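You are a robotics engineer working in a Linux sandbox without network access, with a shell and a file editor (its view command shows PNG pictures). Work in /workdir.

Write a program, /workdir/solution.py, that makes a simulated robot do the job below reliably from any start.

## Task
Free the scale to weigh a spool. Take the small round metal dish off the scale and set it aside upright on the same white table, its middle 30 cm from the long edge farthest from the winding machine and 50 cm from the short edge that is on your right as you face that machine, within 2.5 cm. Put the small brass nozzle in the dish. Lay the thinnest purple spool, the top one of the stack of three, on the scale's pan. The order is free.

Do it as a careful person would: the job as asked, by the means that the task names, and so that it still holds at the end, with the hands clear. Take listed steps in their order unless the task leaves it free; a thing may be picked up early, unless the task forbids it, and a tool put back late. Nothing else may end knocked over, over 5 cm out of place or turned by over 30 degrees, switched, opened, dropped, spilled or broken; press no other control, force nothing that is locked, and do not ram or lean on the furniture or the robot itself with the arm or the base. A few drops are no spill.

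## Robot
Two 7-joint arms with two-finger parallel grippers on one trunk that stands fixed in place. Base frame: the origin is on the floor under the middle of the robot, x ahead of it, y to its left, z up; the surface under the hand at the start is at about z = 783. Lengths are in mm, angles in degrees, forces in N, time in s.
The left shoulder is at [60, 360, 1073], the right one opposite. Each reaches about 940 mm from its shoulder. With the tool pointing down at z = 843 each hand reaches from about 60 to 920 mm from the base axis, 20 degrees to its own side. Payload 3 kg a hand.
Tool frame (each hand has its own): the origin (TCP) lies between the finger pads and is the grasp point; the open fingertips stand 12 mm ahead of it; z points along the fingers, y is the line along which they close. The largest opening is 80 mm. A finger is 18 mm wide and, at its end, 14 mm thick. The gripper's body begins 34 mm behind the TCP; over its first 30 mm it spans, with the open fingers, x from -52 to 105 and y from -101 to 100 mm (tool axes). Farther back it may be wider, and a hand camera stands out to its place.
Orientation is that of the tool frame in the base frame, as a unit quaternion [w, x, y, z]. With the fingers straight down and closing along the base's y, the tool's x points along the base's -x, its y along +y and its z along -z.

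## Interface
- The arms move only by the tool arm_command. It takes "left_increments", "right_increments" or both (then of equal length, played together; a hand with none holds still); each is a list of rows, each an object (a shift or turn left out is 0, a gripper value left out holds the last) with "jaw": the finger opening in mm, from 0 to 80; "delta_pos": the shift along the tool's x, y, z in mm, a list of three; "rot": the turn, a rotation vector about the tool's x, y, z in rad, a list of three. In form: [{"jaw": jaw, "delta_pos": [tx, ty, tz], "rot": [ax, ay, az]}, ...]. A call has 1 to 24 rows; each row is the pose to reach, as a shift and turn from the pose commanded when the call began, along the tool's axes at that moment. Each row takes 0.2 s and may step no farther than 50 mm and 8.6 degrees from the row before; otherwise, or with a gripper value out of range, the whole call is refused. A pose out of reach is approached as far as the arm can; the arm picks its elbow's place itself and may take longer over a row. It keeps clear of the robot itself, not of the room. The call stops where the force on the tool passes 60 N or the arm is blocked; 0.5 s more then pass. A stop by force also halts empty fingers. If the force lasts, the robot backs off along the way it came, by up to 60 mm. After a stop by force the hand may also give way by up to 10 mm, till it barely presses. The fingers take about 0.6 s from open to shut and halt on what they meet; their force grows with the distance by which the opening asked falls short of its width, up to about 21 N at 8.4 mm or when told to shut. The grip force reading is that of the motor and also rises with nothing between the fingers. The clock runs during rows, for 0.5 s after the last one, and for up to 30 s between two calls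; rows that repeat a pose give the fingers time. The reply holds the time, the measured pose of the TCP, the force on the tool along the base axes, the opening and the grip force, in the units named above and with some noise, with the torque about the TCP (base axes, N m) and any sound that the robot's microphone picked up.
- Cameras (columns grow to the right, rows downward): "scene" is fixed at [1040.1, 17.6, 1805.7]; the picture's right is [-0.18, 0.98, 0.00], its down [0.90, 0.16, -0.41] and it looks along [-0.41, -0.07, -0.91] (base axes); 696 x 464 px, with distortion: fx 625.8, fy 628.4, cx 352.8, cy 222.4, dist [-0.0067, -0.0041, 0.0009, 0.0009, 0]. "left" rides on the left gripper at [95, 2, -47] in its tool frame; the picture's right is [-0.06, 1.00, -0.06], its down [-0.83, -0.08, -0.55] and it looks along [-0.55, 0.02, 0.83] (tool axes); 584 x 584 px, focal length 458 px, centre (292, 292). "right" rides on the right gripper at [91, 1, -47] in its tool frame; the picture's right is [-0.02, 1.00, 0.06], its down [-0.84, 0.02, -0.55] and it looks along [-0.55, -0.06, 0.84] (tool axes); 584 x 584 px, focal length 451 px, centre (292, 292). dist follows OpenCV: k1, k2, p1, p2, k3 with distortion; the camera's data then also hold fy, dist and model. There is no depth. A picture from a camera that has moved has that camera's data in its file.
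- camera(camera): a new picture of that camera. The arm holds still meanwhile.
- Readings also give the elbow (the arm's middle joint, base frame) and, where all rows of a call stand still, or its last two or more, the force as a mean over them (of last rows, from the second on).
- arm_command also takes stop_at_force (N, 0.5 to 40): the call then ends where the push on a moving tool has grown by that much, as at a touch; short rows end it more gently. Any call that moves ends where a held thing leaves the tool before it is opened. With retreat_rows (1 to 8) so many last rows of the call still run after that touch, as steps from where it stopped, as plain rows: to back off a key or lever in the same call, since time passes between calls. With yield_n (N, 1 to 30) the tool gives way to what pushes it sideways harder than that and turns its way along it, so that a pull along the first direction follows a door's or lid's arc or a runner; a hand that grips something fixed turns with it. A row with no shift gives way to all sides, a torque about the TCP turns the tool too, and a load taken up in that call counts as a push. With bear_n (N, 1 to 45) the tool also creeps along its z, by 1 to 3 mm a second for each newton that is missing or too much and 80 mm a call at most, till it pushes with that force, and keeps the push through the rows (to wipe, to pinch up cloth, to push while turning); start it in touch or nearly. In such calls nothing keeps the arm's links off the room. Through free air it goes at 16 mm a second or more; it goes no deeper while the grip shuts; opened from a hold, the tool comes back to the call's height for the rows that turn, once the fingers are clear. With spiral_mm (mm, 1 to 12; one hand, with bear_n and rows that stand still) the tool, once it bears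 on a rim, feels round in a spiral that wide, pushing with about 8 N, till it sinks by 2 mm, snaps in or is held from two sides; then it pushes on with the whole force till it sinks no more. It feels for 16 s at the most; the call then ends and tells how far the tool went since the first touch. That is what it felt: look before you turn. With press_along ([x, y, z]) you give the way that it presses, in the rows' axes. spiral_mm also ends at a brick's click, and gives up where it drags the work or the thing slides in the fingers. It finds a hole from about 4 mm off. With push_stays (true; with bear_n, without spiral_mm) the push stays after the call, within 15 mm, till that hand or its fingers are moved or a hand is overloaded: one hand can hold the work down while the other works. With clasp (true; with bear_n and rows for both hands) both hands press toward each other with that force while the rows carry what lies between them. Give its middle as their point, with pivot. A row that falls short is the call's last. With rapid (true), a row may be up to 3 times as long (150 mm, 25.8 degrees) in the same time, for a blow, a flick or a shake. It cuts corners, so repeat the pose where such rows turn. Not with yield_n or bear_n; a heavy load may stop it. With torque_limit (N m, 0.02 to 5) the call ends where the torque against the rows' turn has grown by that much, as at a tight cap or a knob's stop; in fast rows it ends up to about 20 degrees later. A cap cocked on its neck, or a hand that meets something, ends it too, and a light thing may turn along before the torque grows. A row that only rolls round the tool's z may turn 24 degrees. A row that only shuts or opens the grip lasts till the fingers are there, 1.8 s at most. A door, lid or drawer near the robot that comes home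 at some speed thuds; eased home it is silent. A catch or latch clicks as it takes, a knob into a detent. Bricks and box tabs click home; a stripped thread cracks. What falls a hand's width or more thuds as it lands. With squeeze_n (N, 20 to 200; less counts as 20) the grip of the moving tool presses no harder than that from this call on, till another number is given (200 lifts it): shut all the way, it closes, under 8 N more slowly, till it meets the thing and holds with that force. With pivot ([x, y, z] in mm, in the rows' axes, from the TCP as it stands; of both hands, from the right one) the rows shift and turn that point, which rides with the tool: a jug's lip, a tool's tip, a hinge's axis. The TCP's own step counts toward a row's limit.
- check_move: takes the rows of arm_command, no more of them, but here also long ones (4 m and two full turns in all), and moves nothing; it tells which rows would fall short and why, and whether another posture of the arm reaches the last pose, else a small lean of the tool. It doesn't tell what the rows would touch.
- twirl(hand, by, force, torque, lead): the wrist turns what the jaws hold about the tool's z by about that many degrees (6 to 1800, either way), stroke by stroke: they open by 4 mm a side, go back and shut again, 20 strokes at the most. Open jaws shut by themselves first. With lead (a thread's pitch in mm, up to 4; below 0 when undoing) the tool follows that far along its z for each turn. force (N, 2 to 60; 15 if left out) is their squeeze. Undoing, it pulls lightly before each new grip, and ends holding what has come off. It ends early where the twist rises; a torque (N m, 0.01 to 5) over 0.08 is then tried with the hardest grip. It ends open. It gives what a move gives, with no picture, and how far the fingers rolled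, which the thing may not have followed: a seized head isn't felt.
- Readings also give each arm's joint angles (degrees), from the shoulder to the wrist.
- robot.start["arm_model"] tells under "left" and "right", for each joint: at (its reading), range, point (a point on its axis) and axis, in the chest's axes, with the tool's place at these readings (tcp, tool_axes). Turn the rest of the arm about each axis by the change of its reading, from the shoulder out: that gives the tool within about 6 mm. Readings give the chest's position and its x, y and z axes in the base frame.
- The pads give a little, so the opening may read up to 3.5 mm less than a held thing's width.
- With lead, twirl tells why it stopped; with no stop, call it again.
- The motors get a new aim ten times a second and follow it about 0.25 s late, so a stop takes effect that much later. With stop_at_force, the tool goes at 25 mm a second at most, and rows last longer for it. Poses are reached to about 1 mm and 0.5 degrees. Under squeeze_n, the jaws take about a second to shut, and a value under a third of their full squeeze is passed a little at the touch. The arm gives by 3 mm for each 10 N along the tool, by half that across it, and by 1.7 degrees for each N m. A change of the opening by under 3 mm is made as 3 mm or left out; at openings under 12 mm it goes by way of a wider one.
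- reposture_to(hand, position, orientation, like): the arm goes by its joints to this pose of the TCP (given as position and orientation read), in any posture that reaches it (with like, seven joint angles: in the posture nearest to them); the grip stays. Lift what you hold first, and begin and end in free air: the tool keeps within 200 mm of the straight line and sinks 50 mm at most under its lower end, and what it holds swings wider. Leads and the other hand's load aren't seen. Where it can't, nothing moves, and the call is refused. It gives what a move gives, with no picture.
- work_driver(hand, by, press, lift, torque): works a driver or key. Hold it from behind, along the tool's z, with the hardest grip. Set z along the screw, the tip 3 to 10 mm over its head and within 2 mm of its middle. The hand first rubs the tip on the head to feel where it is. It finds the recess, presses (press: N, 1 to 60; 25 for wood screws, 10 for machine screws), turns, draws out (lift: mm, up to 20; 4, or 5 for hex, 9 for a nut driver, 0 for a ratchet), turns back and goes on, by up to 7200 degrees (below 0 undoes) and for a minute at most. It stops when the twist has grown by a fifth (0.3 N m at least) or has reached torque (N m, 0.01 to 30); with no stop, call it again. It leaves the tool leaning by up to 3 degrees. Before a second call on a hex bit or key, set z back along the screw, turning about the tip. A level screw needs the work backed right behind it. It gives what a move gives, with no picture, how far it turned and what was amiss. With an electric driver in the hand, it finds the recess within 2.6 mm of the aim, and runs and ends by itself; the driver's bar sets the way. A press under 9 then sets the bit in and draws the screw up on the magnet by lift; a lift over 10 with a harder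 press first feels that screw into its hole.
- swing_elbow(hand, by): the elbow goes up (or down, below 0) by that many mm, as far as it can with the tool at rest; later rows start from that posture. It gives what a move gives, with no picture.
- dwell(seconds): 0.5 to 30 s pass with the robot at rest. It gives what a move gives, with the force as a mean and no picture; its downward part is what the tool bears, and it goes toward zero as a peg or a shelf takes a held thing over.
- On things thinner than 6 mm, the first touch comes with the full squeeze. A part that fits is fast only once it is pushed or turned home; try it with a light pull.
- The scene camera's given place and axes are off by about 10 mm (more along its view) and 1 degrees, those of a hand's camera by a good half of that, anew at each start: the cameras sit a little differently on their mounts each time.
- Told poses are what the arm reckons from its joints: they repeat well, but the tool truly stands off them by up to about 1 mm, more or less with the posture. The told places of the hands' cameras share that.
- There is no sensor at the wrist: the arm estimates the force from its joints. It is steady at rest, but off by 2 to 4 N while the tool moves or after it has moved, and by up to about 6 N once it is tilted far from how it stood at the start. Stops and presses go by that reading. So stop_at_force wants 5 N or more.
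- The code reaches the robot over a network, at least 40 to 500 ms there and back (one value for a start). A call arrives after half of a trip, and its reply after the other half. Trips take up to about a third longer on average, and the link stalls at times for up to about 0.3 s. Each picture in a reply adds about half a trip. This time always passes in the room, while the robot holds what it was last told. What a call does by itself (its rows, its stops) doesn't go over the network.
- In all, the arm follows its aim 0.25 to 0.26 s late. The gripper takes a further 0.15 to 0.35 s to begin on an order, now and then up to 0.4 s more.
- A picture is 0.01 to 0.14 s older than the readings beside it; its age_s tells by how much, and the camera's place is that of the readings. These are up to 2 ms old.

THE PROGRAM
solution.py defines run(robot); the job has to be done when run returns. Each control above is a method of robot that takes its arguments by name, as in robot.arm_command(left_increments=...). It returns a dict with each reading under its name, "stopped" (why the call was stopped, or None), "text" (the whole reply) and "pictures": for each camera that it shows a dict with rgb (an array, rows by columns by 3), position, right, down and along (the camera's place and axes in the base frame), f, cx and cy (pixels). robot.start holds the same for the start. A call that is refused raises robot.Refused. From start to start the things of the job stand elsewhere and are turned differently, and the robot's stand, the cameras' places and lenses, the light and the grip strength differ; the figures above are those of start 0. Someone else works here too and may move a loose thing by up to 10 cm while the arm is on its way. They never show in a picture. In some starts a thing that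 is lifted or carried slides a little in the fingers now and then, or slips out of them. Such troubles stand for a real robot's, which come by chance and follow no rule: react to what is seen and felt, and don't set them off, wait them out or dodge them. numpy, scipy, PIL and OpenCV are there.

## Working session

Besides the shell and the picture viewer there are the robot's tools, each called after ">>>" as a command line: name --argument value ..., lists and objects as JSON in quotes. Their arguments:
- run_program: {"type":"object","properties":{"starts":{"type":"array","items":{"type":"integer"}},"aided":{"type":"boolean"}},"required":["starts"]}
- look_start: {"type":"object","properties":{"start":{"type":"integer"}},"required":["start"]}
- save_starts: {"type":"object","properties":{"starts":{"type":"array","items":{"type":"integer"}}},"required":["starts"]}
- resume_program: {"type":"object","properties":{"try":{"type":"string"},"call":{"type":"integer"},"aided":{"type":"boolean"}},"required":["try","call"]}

Start 0 reads:
time_s: 0.0
left_position: [521.9, 246.5, 1137.1]
left_orientation: [0.001, -0.002, 1.0, 0.0]
left_ft_force: [0.0, 0.0, 0.0]
left_ft_torque: [0.0, 0.0, 0.0]
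left_finger_gap: 79.9
left_grip_force: 0.1
left_joint angles: [8.2, -15.0, 5.1, 125.2, 1.4, 69.7, 12.8]
left_elbow: [56.9, 353.1, 1399.7]
right_position: [564.7, -240.5, 1221.6]
right_orientation: [0.0, 0.0, 1.0, 0.0]
right_ft_force: [0.0, 0.0, 0.0]
right_ft_torque: [0.0, 0.0, 0.0]
right_finger_gap: 79.9
right_grip_force: 0.0
right_joint angles: [7.2, -7.8, 5.6, 105.3, 0.8, 82.4, 12.7]
right_elbow: [97.1, -347.0, 1397.0]
chest position: [0.0, -0.1, 1073.0]
chest axes: [[1.0, 0.0, 0.0], [0.0, 1.0, 0.0], [0.0, 0.0, 1.0]]
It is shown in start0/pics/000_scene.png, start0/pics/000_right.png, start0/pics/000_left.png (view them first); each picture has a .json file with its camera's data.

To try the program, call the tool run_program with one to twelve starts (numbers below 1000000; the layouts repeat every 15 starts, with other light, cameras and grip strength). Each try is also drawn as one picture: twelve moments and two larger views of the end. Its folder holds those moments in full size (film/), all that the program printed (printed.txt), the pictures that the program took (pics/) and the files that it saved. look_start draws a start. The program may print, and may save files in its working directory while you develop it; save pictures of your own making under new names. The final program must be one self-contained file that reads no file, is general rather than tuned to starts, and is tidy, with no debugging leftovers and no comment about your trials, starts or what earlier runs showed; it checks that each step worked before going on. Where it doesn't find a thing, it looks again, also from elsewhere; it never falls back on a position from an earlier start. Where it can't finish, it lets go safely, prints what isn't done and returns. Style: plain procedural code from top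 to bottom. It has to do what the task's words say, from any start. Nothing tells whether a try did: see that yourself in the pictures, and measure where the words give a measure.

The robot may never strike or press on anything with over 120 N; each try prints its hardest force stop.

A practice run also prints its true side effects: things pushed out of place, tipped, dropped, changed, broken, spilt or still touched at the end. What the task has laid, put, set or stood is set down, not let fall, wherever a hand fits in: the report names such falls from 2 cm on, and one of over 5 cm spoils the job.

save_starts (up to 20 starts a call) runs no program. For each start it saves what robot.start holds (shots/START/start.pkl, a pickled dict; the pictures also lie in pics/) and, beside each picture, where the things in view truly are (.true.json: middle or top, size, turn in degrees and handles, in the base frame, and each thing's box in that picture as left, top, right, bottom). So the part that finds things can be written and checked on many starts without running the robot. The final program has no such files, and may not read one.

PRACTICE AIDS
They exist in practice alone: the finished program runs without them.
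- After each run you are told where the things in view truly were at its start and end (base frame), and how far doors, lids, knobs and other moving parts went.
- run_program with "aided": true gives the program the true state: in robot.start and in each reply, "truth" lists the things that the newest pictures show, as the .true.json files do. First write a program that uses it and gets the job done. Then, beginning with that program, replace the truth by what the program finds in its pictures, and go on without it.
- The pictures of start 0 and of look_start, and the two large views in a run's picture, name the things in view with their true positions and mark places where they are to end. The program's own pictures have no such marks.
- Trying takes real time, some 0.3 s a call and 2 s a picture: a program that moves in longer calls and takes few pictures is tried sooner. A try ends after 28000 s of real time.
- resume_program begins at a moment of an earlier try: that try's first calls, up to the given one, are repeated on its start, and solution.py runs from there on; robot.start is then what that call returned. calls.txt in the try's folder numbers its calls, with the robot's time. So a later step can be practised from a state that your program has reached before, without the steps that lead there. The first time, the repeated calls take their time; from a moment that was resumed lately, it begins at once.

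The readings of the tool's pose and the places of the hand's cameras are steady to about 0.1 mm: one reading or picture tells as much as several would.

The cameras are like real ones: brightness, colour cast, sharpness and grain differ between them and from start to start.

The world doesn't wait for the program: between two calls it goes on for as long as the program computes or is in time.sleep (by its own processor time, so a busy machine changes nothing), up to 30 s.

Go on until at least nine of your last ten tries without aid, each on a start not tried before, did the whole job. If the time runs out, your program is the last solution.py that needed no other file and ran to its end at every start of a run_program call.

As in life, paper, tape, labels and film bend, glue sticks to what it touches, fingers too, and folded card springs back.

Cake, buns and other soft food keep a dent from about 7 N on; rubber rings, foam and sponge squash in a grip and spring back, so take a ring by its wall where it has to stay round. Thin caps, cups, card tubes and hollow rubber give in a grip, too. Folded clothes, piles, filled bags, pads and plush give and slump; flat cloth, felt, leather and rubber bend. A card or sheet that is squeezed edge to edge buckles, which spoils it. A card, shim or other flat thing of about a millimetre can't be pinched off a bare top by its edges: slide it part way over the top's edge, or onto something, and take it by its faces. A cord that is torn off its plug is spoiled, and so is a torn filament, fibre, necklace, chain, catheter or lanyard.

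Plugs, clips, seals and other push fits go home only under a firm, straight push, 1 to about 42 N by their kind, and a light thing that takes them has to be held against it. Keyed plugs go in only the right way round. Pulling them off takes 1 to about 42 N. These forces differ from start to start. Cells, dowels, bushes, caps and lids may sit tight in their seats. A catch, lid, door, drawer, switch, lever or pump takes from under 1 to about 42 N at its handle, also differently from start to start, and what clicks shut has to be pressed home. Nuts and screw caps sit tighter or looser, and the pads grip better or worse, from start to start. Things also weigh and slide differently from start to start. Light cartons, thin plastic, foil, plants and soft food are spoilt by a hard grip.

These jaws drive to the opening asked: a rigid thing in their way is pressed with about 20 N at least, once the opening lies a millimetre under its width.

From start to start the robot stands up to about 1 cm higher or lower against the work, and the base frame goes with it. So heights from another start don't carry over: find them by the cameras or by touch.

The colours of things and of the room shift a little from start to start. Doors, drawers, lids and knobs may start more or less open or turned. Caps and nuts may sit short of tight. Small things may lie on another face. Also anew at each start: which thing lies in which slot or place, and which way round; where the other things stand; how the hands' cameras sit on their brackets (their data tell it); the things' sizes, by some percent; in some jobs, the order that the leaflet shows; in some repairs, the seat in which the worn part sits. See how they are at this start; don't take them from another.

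```bash
cd /workdir && ls -laR . | head -50 && for f in start0/pics/*.json; do echo $f; cat $f; echo; done; nproc; free -g; python3 -c "import cv2,scipy,numpy;print(cv2.__version__,scipy.__version__,numpy.__version__)"
```

```text
.:
total 16
drwxr-xr-x  4 agent agent 4096 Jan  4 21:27 .
drwxr-xr-x 22 root  root  4096 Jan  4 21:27 ..
drwxr-xr-x  2 agent agent 4096 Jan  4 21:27 pics
drwxr-xr-x  3 agent agent 4096 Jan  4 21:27 start0

./pics:
total 8
drwxr-xr-x 2 agent agent 4096 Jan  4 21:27 .
drwxr-xr-x 4 agent agent 4096 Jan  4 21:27 ..

./start0:
total 12
drwxr-xr-x 3 agent agent 4096 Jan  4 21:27 .
drwxr-xr-x 4 agent agent 4096 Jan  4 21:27 ..
drwxr-xr-x 2 agent agent 4096 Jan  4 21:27 pics

./start0/pics:
total 1312
drwxr-xr-x 2 agent agent   4096 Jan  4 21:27 .
drwxr-xr-x 3 agent agent   4096 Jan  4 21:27 ..
-rw-r--r-- 1 agent agent    195 Jan  1  1970 000_left.json
-rw-r--r-- 1 agent agent 419198 Jan  1  1970 000_left.png
-rw-r--r-- 1 agent agent    198 Jan  1  1970 000_right.json
-rw-r--r-- 1 agent agent 441196 Jan  1  1970 000_right.png
-rw-r--r-- 1 agent agent    275 Jan  1  1970 000_scene.json
-rw-r--r-- 1 agent agent 457014 Jan  1  1970 000_scene.png
start0/pics/000_left.json
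{"position": [426.3, 247.6, 1184.3], "right": [0.0565, 0.9966, 0.0599], "down": [0.8287, -0.0802, 0.554], "along": [0.5569, 0.0183, -0.8304], "f": 458.1, "cx": 292.0, "cy": 292.0, "age_s": 0.014}
start0/pics/000_right.json
{"position": [473.7, -240.9, 1268.9], "right": [0.0179, 0.9984, -0.0541], "down": [0.8372, 0.0146, 0.5468], "along": [0.5466, -0.0551, -0.8356], "f": 451.0, "cx": 292.0, "cy": 292.0, "age_s": 0.027}
start0/pics/000_scene.json
{"position": [1040.1, 17.6, 1805.7], "right": [-0.1775, 0.9841, 0.0], "down": [0.8959, 0.1616, -0.4138], "along": [-0.4072, -0.0734, -0.9104], "f": 625.8, "cx": 352.8, "cy": 222.4, "fy": 628.4, "dist": [-0.0067, -0.0041, 0.0009, 0.0009, 0], "model": "radial", "age_s": 0.072}
2
               total        used        free      shared  buff/cache   available
Mem:               3           0           3           0           0           3
Swap:              0           0           0
4.12.0 1.16.1 2.3.5
```

View /workdir/start0/pics/000_scene.png

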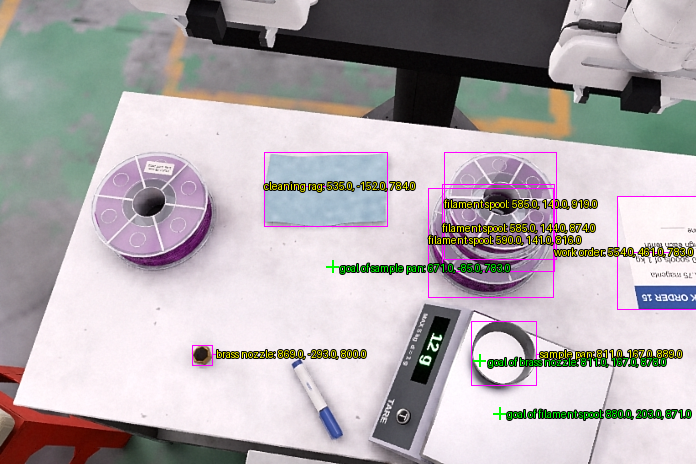

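View /workdir/start0/pics/000_right.png

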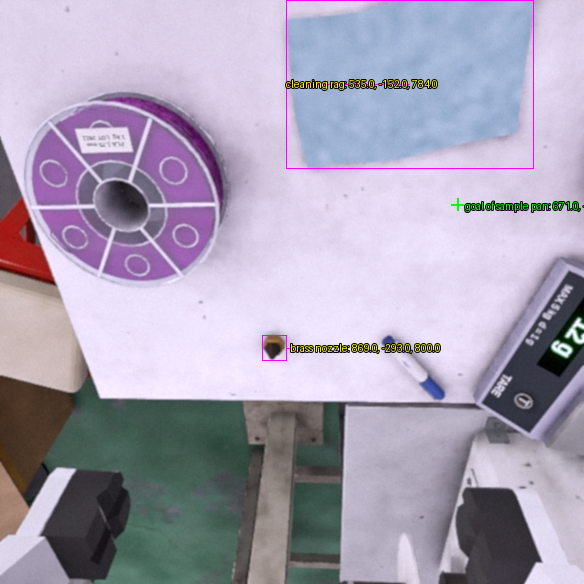

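View /workdir/start0/pics/000_left.png

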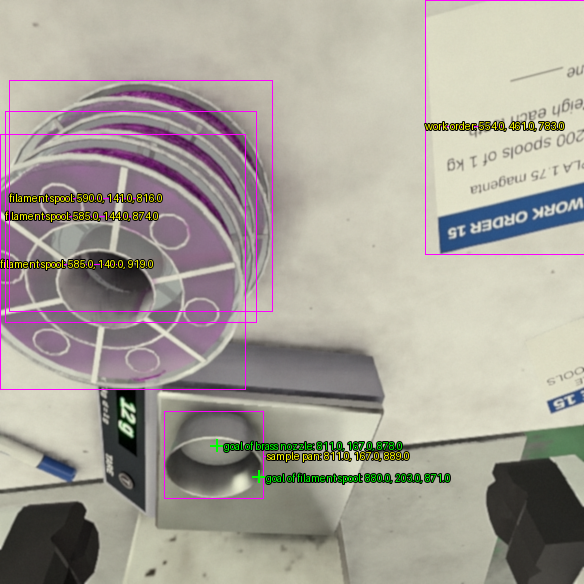

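>>> save_starts --starts '[0,1,2,3,4,5,6,7,8,9,10,11,12,13,14,15,16,17,18,19]'

```text
shots/0: start.pkl, pics/000_scene.true.json, pics/000_right.true.json, pics/000_left.true.json
shots/1: start.pkl, pics/000_scene.true.json, pics/000_right.true.json, pics/000_left.true.json
shots/2: start.pkl, pics/000_scene.true.json, pics/000_right.true.json, pics/000_left.true.json
shots/3: start.pkl, pics/000_scene.true.json, pics/000_right.true.json, pics/000_left.true.json
shots/4: start.pkl, pics/000_scene.true.json, pics/000_right.true.json, pics/000_left.true.json
shots/5: start.pkl, pics/000_scene.true.json, pics/000_right.true.json, pics/000_left.true.json
shots/6: start.pkl, pics/000_scene.true.json, pics/000_right.true.json, pics/000_left.true.json
shots/7: start.pkl, pics/000_scene.true.json, pics/000_right.true.json, pics/000_left.true.json
shots/8: start.pkl, pics/000_scene.true.json, pics/000_right.true.json, pics/000_left.true.json
shots/9: start.pkl, pics/000_scene.true.json, pics/000_right.true.json, pics/000_left.true.json
shots/10: start.pkl, pics/000_scene.true.json, pics/000_right.true.json, pics/000_left.true.json
shots/11: start.pkl, pics/000_scene.true.json, pics/000_right.true.json, pics/000_left.true.json
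shots/12: start.pkl, pics/000_scene.true.json, pics/000_right.true.json, pics/000_left.true.json
shots/13: start.pkl, pics/000_scene.true.json, pics/000_right.true.json, pics/000_left.true.json
shots/14: start.pkl, pics/000_scene.true.json, pics/000_right.true.json, pics/000_left.true.json
shots/15: start.pkl, pics/000_scene.true.json, pics/000_right.true.json, pics/000_left.true.json
shots/16: start.pkl, pics/000_scene.true.json, pics/000_right.true.json, pics/000_left.true.json
shots/17: start.pkl, pics/000_scene.true.json, pics/000_right.true.json, pics/000_left.true.json
shots/18: start.pkl, pics/000_scene.true.json, pics/000_right.true.json, pics/000_left.true.json
shots/19: start.pkl, pics/000_scene.true.json, pics/000_right.true.json, pics/000_left.true.json
```

```bash
cd /workdir && ls -R shots/0 && cat shots/0/pics/000_scene.true.json && python3 -c "
import pickle
d=pickle.load(open('shots/0/start.pkl','rb'))
for k,v in d.items():
    if k=='pictures':
        for c,p in v.items(): print(c,{a:(b if a!='rgb' else (b.shape,b.dtype)) for a,b in p.items()})
    else: print(k,repr(v))
"
```

```text
shots/0:
pics
start.pkl

shots/0/pics:
000_left.json
000_left.png
000_left.true.json
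000_right.json
000_right.png
000_right.true.json
000_scene.json
000_scene.png
000_scene.true.json
{"time_s": 0.0, "things": [{"name": "sample pan", "centre": [811.0, 167.0, 889.0], "size": [92.0, 90.0, 36.0], "yaw": 130.0, "tilt": 0, "foot_top_z": [871.0, 907.0], "box": [471, 321, 536, 385]}, {"name": "weighing table top", "top": [672.0, 60.0, 783.0], "size": [1250.0, 570.0], "yaw": -88.0}, {"name": "brass nozzle", "centre": [869.0, -293.0, 800.0], "size": [32.0, 31.0, 34.0], "yaw": 30.0, "tilt": 0, "foot_top_z": [783.0, 817.0], "box": [192, 345, 212, 365]}, {"name": "filament spool", "centre": [585.0, 140.0, 919.0], "size": [164.0, 165.0, 40.0], "yaw": -22.0, "tilt": 0, "foot_top_z": [899.0, 939.0], "box": [444, 152, 556, 259]}, {"name": "counting scale pan", "top": [880.0, 203.0, 871.0], "size": [220.0, 210.0], "yaw": -13.0}, {"name": "filament spool", "centre": [585.0, 144.0, 874.0], "size": [168.0, 169.0, 50.0], "yaw": -84.0, "tilt": 0, "foot_top_z": [849.0, 899.0], "box": [442, 184, 554, 271]}, {"name": "filament spool", "centre": [590.0, 141.0, 816.0], "size": [198.0, 199.0, 66.0], "yaw": -97.0, "tilt": 0, "foot_top_z": [783.0, 849.0], "box": [428, 188, 553, 297]}, {"name": "work order", "centre": [554.0, 461.0, 783.0], "corners": [[670.0, 406.0, 783.0], [645.0, 552.0, 784.0], [438.0, 516.0, 783.0], [463.0, 371.0, 783.0]], "top_z": 784.0, "own_corners": [[438.0, 516.0, 783.0], [463.0, 371.0, 783.0], [670.0, 406.0, 783.0], [645.0, 552.0, 784.0]], "lies_open": 1.0, "box": [617, 196, 719, 309]}, {"name": "cleaning rag", "centre": [535.0, -152.0, 784.0], "corners": [[620.0, -248.0, 784.0], [583.0, -34.0, 784.0], [444.0, -55.0, 784.0], [481.0, -269.0, 784.0]], "top_z": 785.0, "own_corners": [[444.0, -55.0, 784.0], [481.0, -269.0, 784.0], [620.0, -248.0, 784.0], [583.0,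 -34.0, 784.0]], "lies_open": 1.0, "box": [264, 152, 387, 226]}]}stopped None
text 'time_s: 0.0\nleft_position: [521.9, 246.5, 1137.1]\nleft_orientation: [0.001, -0.002, 1.0, 0.0]\nleft_ft_force: [0.0, 0.0, 0.0]\nleft_ft_torque: [0.0, 0.0, 0.0]\nleft_finger_gap: 79.9\nleft_grip_force: 0.1\nleft_joint angles: [8.2, -15.0, 5.1, 125.2, 1.4, 69.7, 12.8]\nleft_elbow: [56.9, 353.1, 1399.7]\nright_position: [564.7, -240.5, 1221.6]\nright_orientation: [0.0, 0.0, 1.0, 0.0]\nright_ft_force: [0.0, 0.0, 0.0]\nright_ft_torque: [0.0, 0.0, 0.0]\nright_finger_gap: 79.9\nright_grip_force: 0.0\nright_joint angles: [7.2, -7.8, 5.6, 105.3, 0.8, 82.4, 12.7]\nright_elbow: [97.1, -347.0, 1397.0]\nchest position: [0.0, -0.1, 1073.0]\nchest axes: [[1.0, 0.0, 0.0], [0.0, 1.0, 0.0], [0.0, 0.0, 1.0]]'
time_s 0.0
left_position [521.9, 246.5, 1137.1]
left_orientation [0.001, -0.002, 1.0, 0.0]
left_ft_force [0.0, 0.0, 0.0]
left_ft_torque [0.0, 0.0, 0.0]
left_finger_gap 79.9
left_grip_force 0.1
left_joint angles [8.2, -15.0, 5.1, 125.2, 1.4, 69.7, 12.8]
left_elbow [56.9, 353.1, 1399.7]
right_position [564.7, -240.5, 1221.6]
right_orientation [0.0, 0.0, 1.0, 0.0]
right_ft_force [0.0, 0.0, 0.0]
right_ft_torque [0.0, 0.0, 0.0]
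right_finger_gap 79.9
right_grip_force 0.0
right_joint angles [7.2, -7.8, 5.6, 105.3, 0.8, 82.4, 12.7]
right_elbow [97.1, -347.0, 1397.0]
chest position [0.0, -0.1, 1073.0]
chest axes [[1.0, 0.0, 0.0], [0.0, 1.0, 0.0], [0.0, 0.0, 1.0]]
scene {'position': array([1040.1,   17.6, 1805.7]), 'right': array([-0.1775,  0.9841,  0.    ]), 'down': array([ 0.8959,  0.1616, -0.4138]), 'along': array([-0.4072, -0.0734, -0.9104]), 'f': 625.8, 'cx': 352.8, 'cy': 222.4, 'fy': 628.4, 'dist': array([-0.0067, -0.0041,  0.0009,  0.0009,  0.    ]), 'model': 'radial', 'age_s': 0.072, 'rgb': ((464, 696, 3), dtype('uint8'))}
right {'position': array([ 473.7, -240.9, 1268.9]), 'right': array([ 0.0179,  0.9984, -0.0541]), 'down': array([0.8372, 0.0146, 0.5468]), 'along': array([ 0.5466, -0.0551, -0.8356]), 'f': 451.0, 'cx': 292.0, 'cy': 292.0, 'age_s': 0.027, 'rgb': ((584, 584, 3), dtype('uint8'))}
left {'position': array([ 426.3,  247.6, 1184.3]), 'right': array([0.0565, 0.9966, 0.0599]), 'down': array([ 0.8287, -0.0802,  0.554 ]), 'along': array([ 0.5569,  0.0183, -0.8304]), 'f': 458.1, 'cx': 292.0, 'cy': 292.0, 'age_s': 0.014, 'rgb': ((584, 584, 3), dtype('uint8'))}
arm_model {'left': {'at': [8.16, -14.97, 5.13, 125.16, 1.41, 69.69, 12.79], 'range': [[-164.0, 164.0], [-99.0, 99.0], [-164.0, 164.0], [6.0, 174.0], [-164.0, 164.0], [-33.0, 179.0], [-209.0, 119.0]], 'point': [[60.0, 360.0, 0.0], [60.0, 360.0, 0.0], [-20.8, 371.6, 305.3], [56.8, 353.0, 326.5], [435.7, 266.0, 271.0], [435.7, 266.0, 271.0], [521.7, 246.8, 164.1]], 'axis': [[0.0, 0.0, -1.0], [0.1419, 0.9899, 0.0], [0.2556, -0.0366, -0.9661], [0.2269, 0.9737, 0.0231], [-0.9155, 0.2051, 0.3461], [0.2186, 0.9758, 0.0], [-0.001, 0.0002, 1.0]], 'slides': [False, False, False, False, False, False, False], 'tcp': [521.8, 246.7, 64.1], 'tool_axes':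 [[-1.0, -0.0028, -0.001], [-0.0028, 1.0, -0.0002], [0.001, -0.0002, -1.0]]}, 'right': {'at': [7.23, -7.76, 5.64, 105.26, 0.77, 82.45, 12.7], 'range': [[-164.0, 164.0], [-99.0, 99.0], [-164.0, 164.0], [6.0, 174.0], [-164.0, 164.0], [-33.0, 179.0], [-209.0, 119.0]], 'point': [[60.0, -360.0, 0.0], [60.0, -360.0, 0.0], [17.7, -365.4, 313.1], [97.4, -347.1, 324.2], [479.0, -259.9, 355.6], [479.0, -259.9, 355.6], [564.9, -240.5, 248.6]], 'axis': [[0.0, 0.0, 1.0], [-0.1258, 0.9921, 0.0], [-0.1339, -0.017, 0.9909], [-0.2217, 0.975, -0.0133], [0.9671, 0.2181, -0.1313], [-0.22, 0.9755, 0.0001], [0.0001, 0.0001, -1.0]], 'slides': [False, False, False, False, False, False, False], 'tcp': [564.9, -240.5, 148.6], 'tool_axes': [[-1.0, -0.0002, -0.0001], [-0.0002, 1.0, 0.0001], [0.0001, 0.0001, -1.0]]}}
```

```bash
cd /workdir && cat > truth.py <<'E'
import json,pickle,numpy as np
def things(s):
    out=[]
    for c in ('scene','left','right'):
        for t in json.load(open(f'/workdir/shots/{s}/pics/000_{c}.true.json'))['things']:
            t={k:v for k,v in t.items() if k!='box'}
            if t not in out: out.append(t)
    return out
def start(s): return pickle.load(open(f'/workdir/shots/{s}/start.pkl','rb'))
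E
python3 -c "
from truth import *
for s in range(20):
    d=start(s)
    print('==',s,d['left_position'],d['right_position'],d['left_orientation'],d['pictures']['scene']['position'])
    for t in sorted(things(s),key=lambda t:t['name']):
        if 'corners' in t: print('  ',t['name'],t['centre'])
        else: print('  ',' '.join(str(v) for v in t.values()))
"
python3 -c "
from PIL import Image
for n,rng in enumerate([range(0,6),range(6,12),range(12,18)]):
    im=Image.new('RGB',(696*2,464*3))
    for i,s in enumerate(rng): im.paste(Image.open(f'shots/{s}/pics/000_scene.png'),(696*(i%2),464*(i//2)))
    im.save(f'pics/m{n}.png')
"
```

```text
== 0 [521.9, 246.5, 1137.1] [564.7, -240.5, 1221.6] [0.001, -0.002, 1.0, 0.0] [1040.1   17.6 1805.7]
   brass nozzle [869.0, -293.0, 800.0] [32.0, 31.0, 34.0] 30.0 0 [783.0, 817.0]
   cleaning rag [535.0, -152.0, 784.0]
   counting scale pan [880.0, 203.0, 871.0] [220.0, 210.0] -13.0
   filament spool [585.0, 140.0, 919.0] [164.0, 165.0, 40.0] -22.0 0 [899.0, 939.0]
   filament spool [585.0, 144.0, 874.0] [168.0, 169.0, 50.0] -84.0 0 [849.0, 899.0]
   filament spool [590.0, 141.0, 816.0] [198.0, 199.0, 66.0] -97.0 0 [783.0, 849.0]
   sample pan [811.0, 167.0, 889.0] [92.0, 90.0, 36.0] 130.0 0 [871.0, 907.0]
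   weighing table top [672.0, 60.0, 783.0] [1250.0, 570.0] -88.0
   work order [554.0, 461.0, 783.0]
== 1 [510.1, 252.3, 1219.7] [522.9, -220.2, 1160.7] [0.0, 0.0, 1.0, 0.0] [ 904.4   35.4 1819.9]
   brass nozzle [696.0, -343.0, 792.0] [32.0, 31.0, 34.0] -146.0 0 [775.0, 809.0]
   cleaning rag [512.0, -188.0, 775.0]
   counting scale pan [863.0, 158.0, 863.0] [220.0, 210.0] -11.0
   filament spool [575.0, 95.0, 911.0] [164.0, 165.0, 40.0] -4.0 0 [891.0, 931.0]
   filament spool [573.0, 89.0, 866.0] [168.0, 169.0, 50.0] -130.0 0 [841.0, 891.0]
   filament spool [606.0, -477.0, 808.0] [198.0, 199.0, 66.0] -91.0 0 [775.0, 841.0]
   filament spool [573.0, 82.0, 808.0] [198.0, 199.0, 66.0] -77.0 0 [775.0, 841.0]
   sample pan [911.0, 211.0, 880.0] [92.0, 90.0, 36.0] 109.0 0 [863.0, 898.0]
   weighing table top [657.0, 18.0, 775.0] [1250.0, 570.0] -91.0
== 2 [580.9, 168.2, 1131.7] [640.0, -279.6, 1218.8] [0.0, 0.0, 1.0, 0.0] [ 918.7 -190.2 1796.2]
   brass nozzle [780.0, -360.0, 806.0] [32.0, 31.0, 34.0] -34.0 0 [789.0, 823.0]
   counting scale [860.0, 15.0, 833.0] [236.0, 300.0, 88.0] -21.0 0 [789.0, 877.0]
   counting scale pan [873.0, 49.0, 877.0] [220.0, 210.0] -21.0
   filament spool [592.0, 14.0, 925.0] [164.0, 165.0, 40.0] -77.0 0 [905.0, 945.0]
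   filament spool [589.0, 14.0, 880.0] [168.0, 169.0, 50.0] -143.0 0 [855.0, 905.0]
   filament spool [583.0, 12.0, 822.0] [198.0, 199.0, 66.0] -87.0 0 [789.0, 855.0]
   sample pan [804.0, 18.0, 894.0] [92.0, 90.0, 36.0] -118.0 0 [877.0, 912.0]
   weighing table top [648.0, -73.0, 789.0] [1250.0, 570.0] -97.0
   work order [592.0, 342.0, 789.0]
== 3 [548.8, 166.4, 1207.5] [615.0, -252.2, 1219.6] [0.0, 0.0, 1.0, 0.001] [ 787.6    9.7 1810.2]
   brass nozzle [730.0, -325.0, 805.0] [32.0, 31.0, 34.0] -43.0 0 [788.0, 822.0]
   cleaning rag [501.0, -236.0, 789.0]
   counting scale pan [859.0, 102.0, 876.0] [220.0, 210.0] -14.0
   filament spool [580.0, 61.0, 924.0] [164.0, 165.0, 40.0] 148.0 0 [904.0, 944.0]
   filament spool [579.0, 65.0, 879.0] [168.0, 169.0, 50.0] -141.0 0 [854.0, 904.0]
   filament spool [578.0, 53.0, 821.0] [198.0, 199.0, 66.0] -90.0 0 [788.0, 854.0]
   sample pan [854.0, 65.0, 894.0] [92.0, 90.0, 36.0] -86.0 0 [876.0, 912.0]
   weighing table top [648.0, -32.0, 788.0] [1250.0, 570.0] -91.0
== 4 [519.5, 136.5, 1151.7] [587.7, -270.3, 1141.5] [0.001, 0.0, 1.0, 0.0] [ 773.1 -137.4 1859.1]
   brass nozzle [749.0, -472.0, 803.0] [32.0, 31.0, 34.0] 164.0 0 [786.0, 820.0]
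   cleaning rag [509.0, -277.0, 787.0]
   counting scale pan [857.0, 24.0, 874.0] [220.0, 210.0] -9.0
   filament spool [588.0, -26.0, 922.0] [164.0, 165.0, 40.0] -108.0 0 [902.0, 942.0]
   filament spool [585.0, -21.0, 877.0] [168.0, 169.0, 50.0] 64.0 0 [852.0, 902.0]
   filament spool [584.0, -6.0, 819.0] [198.0, 199.0, 66.0] -115.0 0 [786.0, 852.0]
   filament spool [579.0, -574.0, 819.0] [198.0, 199.0, 66.0] -96.0 0 [786.0, 852.0]
   marker pen [776.0, -335.0, 796.0] [135.0, 20.0, 18.0] -69.0 0 [786.0, 805.0]
   sample pan [923.0, 81.0, 892.0] [92.0, 90.0, 36.0] -171.0 0 [874.0, 910.0]
   weighing table top [671.0, -84.0, 786.0] [1250.0, 570.0] -96.0
   work order [606.0, 329.0, 787.0]
== 5 [517.0, 203.0, 1192.7] [669.6, -201.5, 1138.0] [-0.002, 0.0, 1.0, 0.001] [ 813.9   97.  1865.5]
   brass nozzle [814.0, -410.0, 803.0] [32.0, 31.0, 34.0] -54.0 0 [786.0, 820.0]
   cleaning rag [512.0, -189.0, 787.0]
   counting scale pan [818.0, 177.0, 874.0] [220.0, 210.0] -7.0
   counting scale tare key [869.0, 20.0, 839.0] [[869.0, 19.0, 840.0]] slides [0.07, 0.57, -0.82] -0.0 [0.0, 2.0]
   filament spool [561.0, 103.0, 922.0] [164.0, 165.0, 40.0] 151.0 0 [902.0, 942.0]
   filament spool [554.0, 102.0, 877.0] [168.0, 169.0, 50.0] 132.0 0 [852.0, 902.0]
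   filament spool [543.0, 97.0, 819.0] [198.0, 199.0, 66.0] -92.0 0 [786.0, 852.0]
   filament spool [636.0, -467.0, 819.0] [198.0, 199.0, 66.0] -85.0 0 [786.0, 852.0]
   marker pen [781.0, -144.0, 795.0] [135.0, 20.0, 18.0] -71.0 0 [786.0, 804.0]
   sample pan [799.0, 237.0, 892.0] [92.0, 90.0, 36.0] 24.0 0 [874.0, 909.0]
   weighing table top [635.0, 31.0, 786.0] [1250.0, 570.0] -85.0
== 6 [617.2, 326.9, 1141.3] [591.7, -270.2, 1179.1] [0.0, 0.0, 1.0, 0.0] [ 904.5 -190.7 1848.1]
   brass nozzle [819.0, -393.0, 790.0] [32.0, 31.0, 34.0] -73.0 0 [773.0, 807.0]
   cleaning rag [568.0, -166.0, 774.0]
   counting scale [875.0, 154.0, 817.0] [236.0, 300.0, 88.0] -11.0 0 [773.0, 861.0]
   counting scale pan [882.0, 189.0, 861.0] [220.0, 210.0] -11.0
   filament spool [603.0, 117.0, 909.0] [164.0, 165.0, 40.0] -63.0 0 [889.0, 929.0]
   filament spool [602.0, 114.0, 864.0] [168.0, 169.0, 50.0] -179.0 0 [839.0, 889.0]
   filament spool [612.0, 119.0, 806.0] [198.0, 199.0, 66.0] -109.0 0 [773.0, 839.0]
   filament spool [662.0, -456.0, 806.0] [198.0, 199.0, 66.0] -91.0 0 [773.0, 839.0]
   sample pan [916.0, 179.0, 879.0] [92.0, 90.0, 36.0] -177.0 0 [861.0, 897.0]
   weighing table top [713.0, 39.0, 773.0] [1250.0, 570.0] -91.0
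   work order [614.0, 446.0, 773.0]
== 7 [504.2, 268.7, 1130.2] [597.5, -208.5, 1202.2] [0.0, 0.0, 1.0, 0.0] [ 724.1  -70.4 1831.1]
   brass nozzle [861.0, -216.0, 789.0] [32.0, 31.0, 34.0] -132.0 0 [772.0, 806.0]
   cleaning rag [508.0, -151.0, 773.0]
   counting scale pan [843.0, 189.0, 860.0] [220.0, 210.0] -16.0
   filament spool [567.0, 121.0, 908.0] [164.0, 165.0, 40.0] -40.0 0 [888.0, 928.0]
   filament spool [565.0, 120.0, 863.0] [168.0, 169.0, 50.0] 80.0 0 [838.0, 888.0]
   filament spool [567.0, 126.0, 805.0] [198.0, 199.0, 66.0] -93.0 0 [772.0, 838.0]
   sample pan [901.0, 170.0, 878.0] [92.0, 90.0, 36.0] -117.0 0 [860.0, 895.0]
   weighing table top [649.0, 57.0, 772.0] [1250.0, 570.0] -90.0
   work order [541.0, 462.0, 772.0]
== 8 [507.3, 354.4, 1184.3] [568.0, -147.4, 1162.0] [0.0, 0.0, 1.0, 0.0] [ 703.4  119.3 1860.1]
   brass nozzle [872.0, -212.0, 792.0] [32.0, 31.0, 34.0] -71.0 0 [775.0, 809.0]
   cleaning rag [542.0, -144.0, 775.0]
   counting scale pan [802.0, 223.0, 863.0] [220.0, 210.0] 5.0
   filament spool [552.0, 145.0, 911.0] [164.0, 165.0, 40.0] -14.0 0 [891.0, 931.0]
   filament spool [551.0, 153.0, 866.0] [168.0, 169.0, 50.0] 102.0 0 [841.0, 891.0]
   filament spool [550.0, 138.0, 808.0] [198.0, 199.0, 66.0] -89.0 0 [775.0, 841.0]
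   sample pan [772.0, 222.0, 880.0] [92.0, 90.0, 36.0] 23.0 0 [863.0, 898.0]
   weighing table top [666.0, 75.0, 775.0] [1250.0, 570.0] -85.0
   work order [526.0, 469.0, 775.0]
== 9 [566.9, 114.1, 1215.7] [543.9, -300.5, 1145.3] [0.0, 0.0, 1.0, 0.0] [ 806.   -76.8 1813.5]
   brass nozzle [769.0, -388.0, 790.0] [32.0, 31.0, 34.0] -120.0 0 [773.0, 807.0]
   cleaning rag [491.0, -269.0, 774.0]
   counting scale pan [868.0, 56.0, 861.0] [220.0, 210.0] -13.0
   filament spool [589.0, -8.0, 909.0] [164.0, 165.0, 40.0] 127.0 0 [889.0, 929.0]
   filament spool [588.0, -4.0, 864.0] [168.0, 169.0, 50.0] -129.0 0 [839.0, 889.0]
   filament spool [587.0, 2.0, 806.0] [198.0, 199.0, 66.0] -98.0 0 [773.0, 839.0]
   filament spool [571.0, -563.0, 806.0] [198.0, 199.0, 66.0] -93.0 0 [773.0, 839.0]
   marker pen [758.0, -279.0, 782.0] [135.0, 20.0, 18.0] -57.0 0 [773.0, 791.0]
   sample pan [839.0, 43.0, 879.0] [92.0, 90.0, 36.0] 13.0 0 [861.0, 897.0]
   weighing table top [646.0, -71.0, 773.0] [1250.0, 570.0] -93.0
== 10 [586.2, 283.5, 1196.5] [632.6, -288.3, 1221.2] [0.0, 0.0, 1.0, -0.001] [ 981.6   33.4 1821.7]
   brass nozzle [905.0, -278.0, 802.0] [32.0, 31.0, 34.0] -131.0 0 [785.0, 819.0]
   cleaning rag [553.0, -231.0, 786.0]
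   counting scale pan [875.0, 96.0, 873.0] [220.0, 210.0] -14.0
   filament spool [614.0, 36.0, 921.0] [164.0, 165.0, 40.0] 98.0 0 [901.0, 941.0]
   filament spool [610.0, 36.0, 876.0] [168.0, 169.0, 50.0] -165.0 0 [851.0, 901.0]
   filament spool [618.0, 40.0, 818.0] [198.0, 199.0, 66.0] -108.0 0 [785.0, 851.0]
   sample pan [833.0, 139.0, 891.0] [92.0, 90.0, 36.0] 2.0 0 [873.0, 909.0]
   weighing table top [709.0, -33.0, 786.0] [1250.0, 570.0] -94.0
   work order [630.0, 378.0, 786.0]
== 11 [589.2, 109.6, 1143.9] [561.4, -319.2, 1177.9] [0.001, 0.001, 1.0, 0.001] [ 935.4 -299.2 1878.2]
   brass nozzle [788.0, -576.0, 801.0] [32.0, 31.0, 34.0] 46.0 0 [784.0, 818.0]
   cleaning rag [463.0, -281.0, 785.0]
   counting scale [825.0, 4.0, 828.0] [236.0, 300.0, 88.0] -18.0 0 [784.0, 872.0]
   counting scale pan [836.0, 38.0, 872.0] [220.0, 210.0] -18.0
   filament spool [550.0, -12.0, 920.0] [164.0, 165.0, 40.0] -174.0 0 [900.0, 940.0]
   filament spool [553.0, -11.0, 875.0] [168.0, 169.0, 50.0] -27.0 0 [850.0, 900.0]
   filament spool [547.0, -13.0, 817.0] [198.0, 199.0, 66.0] -110.0 0 [784.0, 850.0]
   filament spool [533.0, -578.0, 817.0] [198.0, 199.0, 66.0] -95.0 0 [784.0, 850.0]
   sample pan [843.0, -16.0, 890.0] [92.0, 90.0, 36.0] 17.0 0 [872.0, 908.0]
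   weighing table top [624.0, -88.0, 784.0] [1250.0, 570.0] -95.0
   work order [558.0, 325.0, 785.0]
== 12 [571.3, 283.3, 1171.0] [584.7, -237.3, 1202.3] [0.0, -0.001, 1.0, 0.0] [ 753.    38.6 1818.6]
   brass nozzle [833.0, -259.0, 789.0] [32.0, 31.0, 34.0] 106.0 0 [772.0, 806.0]
   cleaning rag [521.0, -197.0, 772.0]
   counting scale pan [867.0, 162.0, 860.0] [220.0, 210.0] -7.0
   filament spool [582.0, 92.0, 908.0] [164.0, 165.0, 40.0] -54.0 0 [888.0, 928.0]
   filament spool [582.0, 95.0, 863.0] [168.0, 169.0, 50.0] -167.0 0 [838.0, 888.0]
   filament spool [576.0, 88.0, 805.0] [198.0, 199.0, 66.0] -86.0 0 [772.0, 838.0]
   sample pan [928.0, 160.0, 877.0] [92.0, 90.0, 36.0] 169.0 0 [860.0, 895.0]
   weighing table top [663.0, 11.0, 772.0] [1250.0, 570.0] -90.0
   work order [555.0, 416.0, 772.0]
== 13 [465.7, 299.3, 1212.8] [566.6, -172.5, 1135.7] [0.001, 0.001, 1.0, 0.001] [ 964.7   93.8 1823.6]
   brass nozzle [827.0, -268.0, 806.0] [32.0, 31.0, 34.0] 147.0 0 [789.0, 823.0]
   cleaning rag [543.0, -126.0, 790.0]
   counting scale pan [844.0, 262.0, 877.0] [220.0, 210.0] -3.0
   filament spool [582.0, 160.0, 925.0] [164.0, 165.0, 40.0] -88.0 0 [905.0, 945.0]
   filament spool [582.0, 161.0, 880.0] [168.0, 169.0, 50.0] -100.0 0 [855.0, 905.0]
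   filament spool [671.0, -403.0, 822.0] [198.0, 199.0, 66.0] -84.0 0 [789.0, 855.0]
   filament spool [581.0, 173.0, 822.0] [198.0, 199.0, 66.0] -78.0 0 [789.0, 855.0]
   sample pan [809.0, 240.0, 895.0] [92.0, 90.0, 36.0] 104.0 0 [877.0, 913.0]
   weighing table top [662.0, 95.0, 789.0] [1250.0, 570.0] -84.0
== 14 [547.6, 250.3, 1188.2] [604.4, -344.0, 1194.1] [-0.001, 0.0, 1.0, 0.0] [ 946.1  -33.4 1868.6]
   brass nozzle [850.0, -437.0, 807.0] [32.0, 31.0, 34.0] 20.0 0 [790.0, 824.0]
   cleaning rag [528.0, -203.0, 791.0]
   counting scale pan [882.0, 124.0, 878.0] [220.0, 210.0] -14.0
   filament spool [588.0, 65.0, 926.0] [164.0, 165.0, 40.0] 57.0 0 [906.0, 946.0]
   filament spool [593.0, 67.0, 881.0] [168.0, 169.0, 50.0] 174.0 0 [856.0, 906.0]
   filament spool [616.0, -495.0, 823.0] [198.0, 199.0, 66.0] -92.0 0 [790.0, 856.0]
   filament spool [604.0, 71.0, 823.0] [198.0, 199.0, 66.0] -84.0 0 [790.0, 856.0]
   sample pan [875.0, 75.0, 896.0] [92.0, 90.0, 36.0] 46.0 0 [878.0, 913.0]
   weighing table top [678.0, -1.0, 790.0] [1250.0, 570.0] -92.0
   work order [587.0, 408.0, 790.0]
== 15 [574.5, 295.2, 1127.8] [506.2, -162.8, 1176.0] [0.0, 0.0, 1.0, 0.0] [ 966.6   73.3 1828.9]
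   brass nozzle [869.0, -293.0, 800.0] [32.0, 31.0, 34.0] 30.0 0 [783.0, 817.0]
   cleaning rag [535.0, -152.0, 784.0]
   counting scale [872.0, 168.0, 827.0] [236.0, 300.0, 88.0] -13.0 0 [783.0, 871.0]
   counting scale pan [880.0, 203.0, 871.0] [220.0, 210.0] -13.0
   filament spool [585.0, 140.0, 919.0] [164.0, 165.0, 40.0] -22.0 0 [899.0, 939.0]
   filament spool [585.0, 144.0, 874.0] [168.0, 169.0, 50.0] -84.0 0 [849.0, 899.0]
   filament spool [590.0, 141.0, 816.0] [198.0, 199.0, 66.0] -97.0 0 [783.0, 849.0]
   sample pan [811.0, 167.0, 889.0] [92.0, 90.0, 36.0] 130.0 0 [871.0, 907.0]
   weighing table top [672.0, 60.0, 783.0] [1250.0, 570.0] -88.0
   work order [554.0, 461.0, 783.0]
== 16 [546.1, 305.2, 1205.2] [544.6, -251.1, 1112.5] [0.0, 0.0, 1.0, 0.0] [ 699.2 -258.  1829.6]
   brass nozzle [696.0, -343.0, 792.0] [32.0, 31.0, 34.0] -146.0 0 [775.0, 809.0]
   cleaning rag [512.0, -188.0, 775.0]
   counting scale pan [863.0, 158.0, 863.0] [220.0, 210.0] -11.0
   filament spool [575.0, 95.0, 911.0] [164.0, 165.0, 40.0] -4.0 0 [891.0, 931.0]
   filament spool [606.0, -477.0, 808.0] [198.0, 199.0, 66.0] -91.0 0 [775.0, 841.0]
   filament spool [573.0, 89.0, 866.0] [168.0, 169.0, 50.0] -130.0 0 [841.0, 891.0]
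   sample pan [911.0, 211.0, 880.0] [92.0, 90.0, 36.0] 109.0 0 [863.0, 898.0]
   weighing table top [657.0, 18.0, 775.0] [1250.0, 570.0] -91.0
   work order [556.0, 424.0, 775.0]
== 17 [519.7, 174.2, 1161.0] [472.5, -255.8, 1230.9] [0.0, 0.0, 1.0, 0.0] [ 870.2  163.8 1775.7]
   brass nozzle [780.0, -360.0, 806.0] [32.0, 31.0, 34.0] -34.0 0 [789.0, 823.0]
   cleaning rag [482.0, -261.0, 789.0]
   counting scale pan [873.0, 49.0, 877.0] [220.0, 210.0] -21.0
   filament spool [592.0, 14.0, 925.0] [164.0, 165.0, 40.0] -77.0 0 [905.0, 945.0]
   filament spool [589.0, 14.0, 880.0] [168.0, 169.0, 50.0] -143.0 0 [855.0, 905.0]
   filament spool [583.0, 12.0, 822.0] [198.0, 199.0, 66.0] -87.0 0 [789.0, 855.0]
   sample pan [804.0, 18.0, 894.0] [92.0, 90.0, 36.0] -118.0 0 [877.0, 912.0]
   weighing table top [648.0, -73.0, 789.0] [1250.0, 570.0] -97.0
   work order [592.0, 342.0, 789.0]
== 18 [502.3, 144.7, 1221.2] [462.6, -273.5, 1155.6] [0.001, 0.0, 1.0, 0.0] [ 776.1 -261.6 1787.6]
   brass nozzle [730.0, -325.0, 805.0] [32.0, 31.0, 34.0] -43.0 0 [788.0, 822.0]
   cleaning rag [501.0, -236.0, 789.0]
   counting scale pan [859.0, 102.0, 876.0] [220.0, 210.0] -14.0
   filament spool [580.0, 61.0, 924.0] [164.0, 165.0, 40.0] 148.0 0 [904.0, 944.0]
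   filament spool [579.0, 65.0, 879.0] [168.0, 169.0, 50.0] -141.0 0 [854.0, 904.0]
   filament spool [578.0, 53.0, 821.0] [198.0, 199.0, 66.0] -90.0 0 [788.0, 854.0]
   filament spool [592.0, -527.0, 821.0] [198.0, 199.0, 66.0] -91.0 0 [788.0, 854.0]
   sample pan [854.0, 65.0, 894.0] [92.0, 90.0, 36.0] -86.0 0 [876.0, 912.0]
   weighing table top [648.0, -32.0, 788.0] [1250.0, 570.0] -91.0
== 19 [589.0, 118.2, 1194.7] [471.6, -208.6, 1165.9] [0.0, 0.0, 1.0, 0.0] [ 540.7 -200.7 1851.6]
   brass nozzle [749.0, -472.0, 803.0] [32.0, 31.0, 34.0] 164.0 0 [786.0, 820.0]
   cleaning rag [509.0, -277.0, 787.0]
   counting scale pan [857.0, 24.0, 874.0] [220.0, 210.0] -9.0
   filament spool [588.0, -26.0, 922.0] [164.0, 165.0, 40.0] -108.0 0 [902.0, 942.0]
   filament spool [585.0, -21.0, 877.0] [168.0, 169.0, 50.0] 64.0 0 [852.0, 902.0]
   filament spool [584.0, -6.0, 819.0] [198.0, 199.0, 66.0] -115.0 0 [786.0, 852.0]
   sample pan [923.0, 81.0, 892.0] [92.0, 90.0, 36.0] -171.0 0 [874.0, 910.0]
   weighing table top [671.0, -84.0, 786.0] [1250.0, 570.0] -96.0
```

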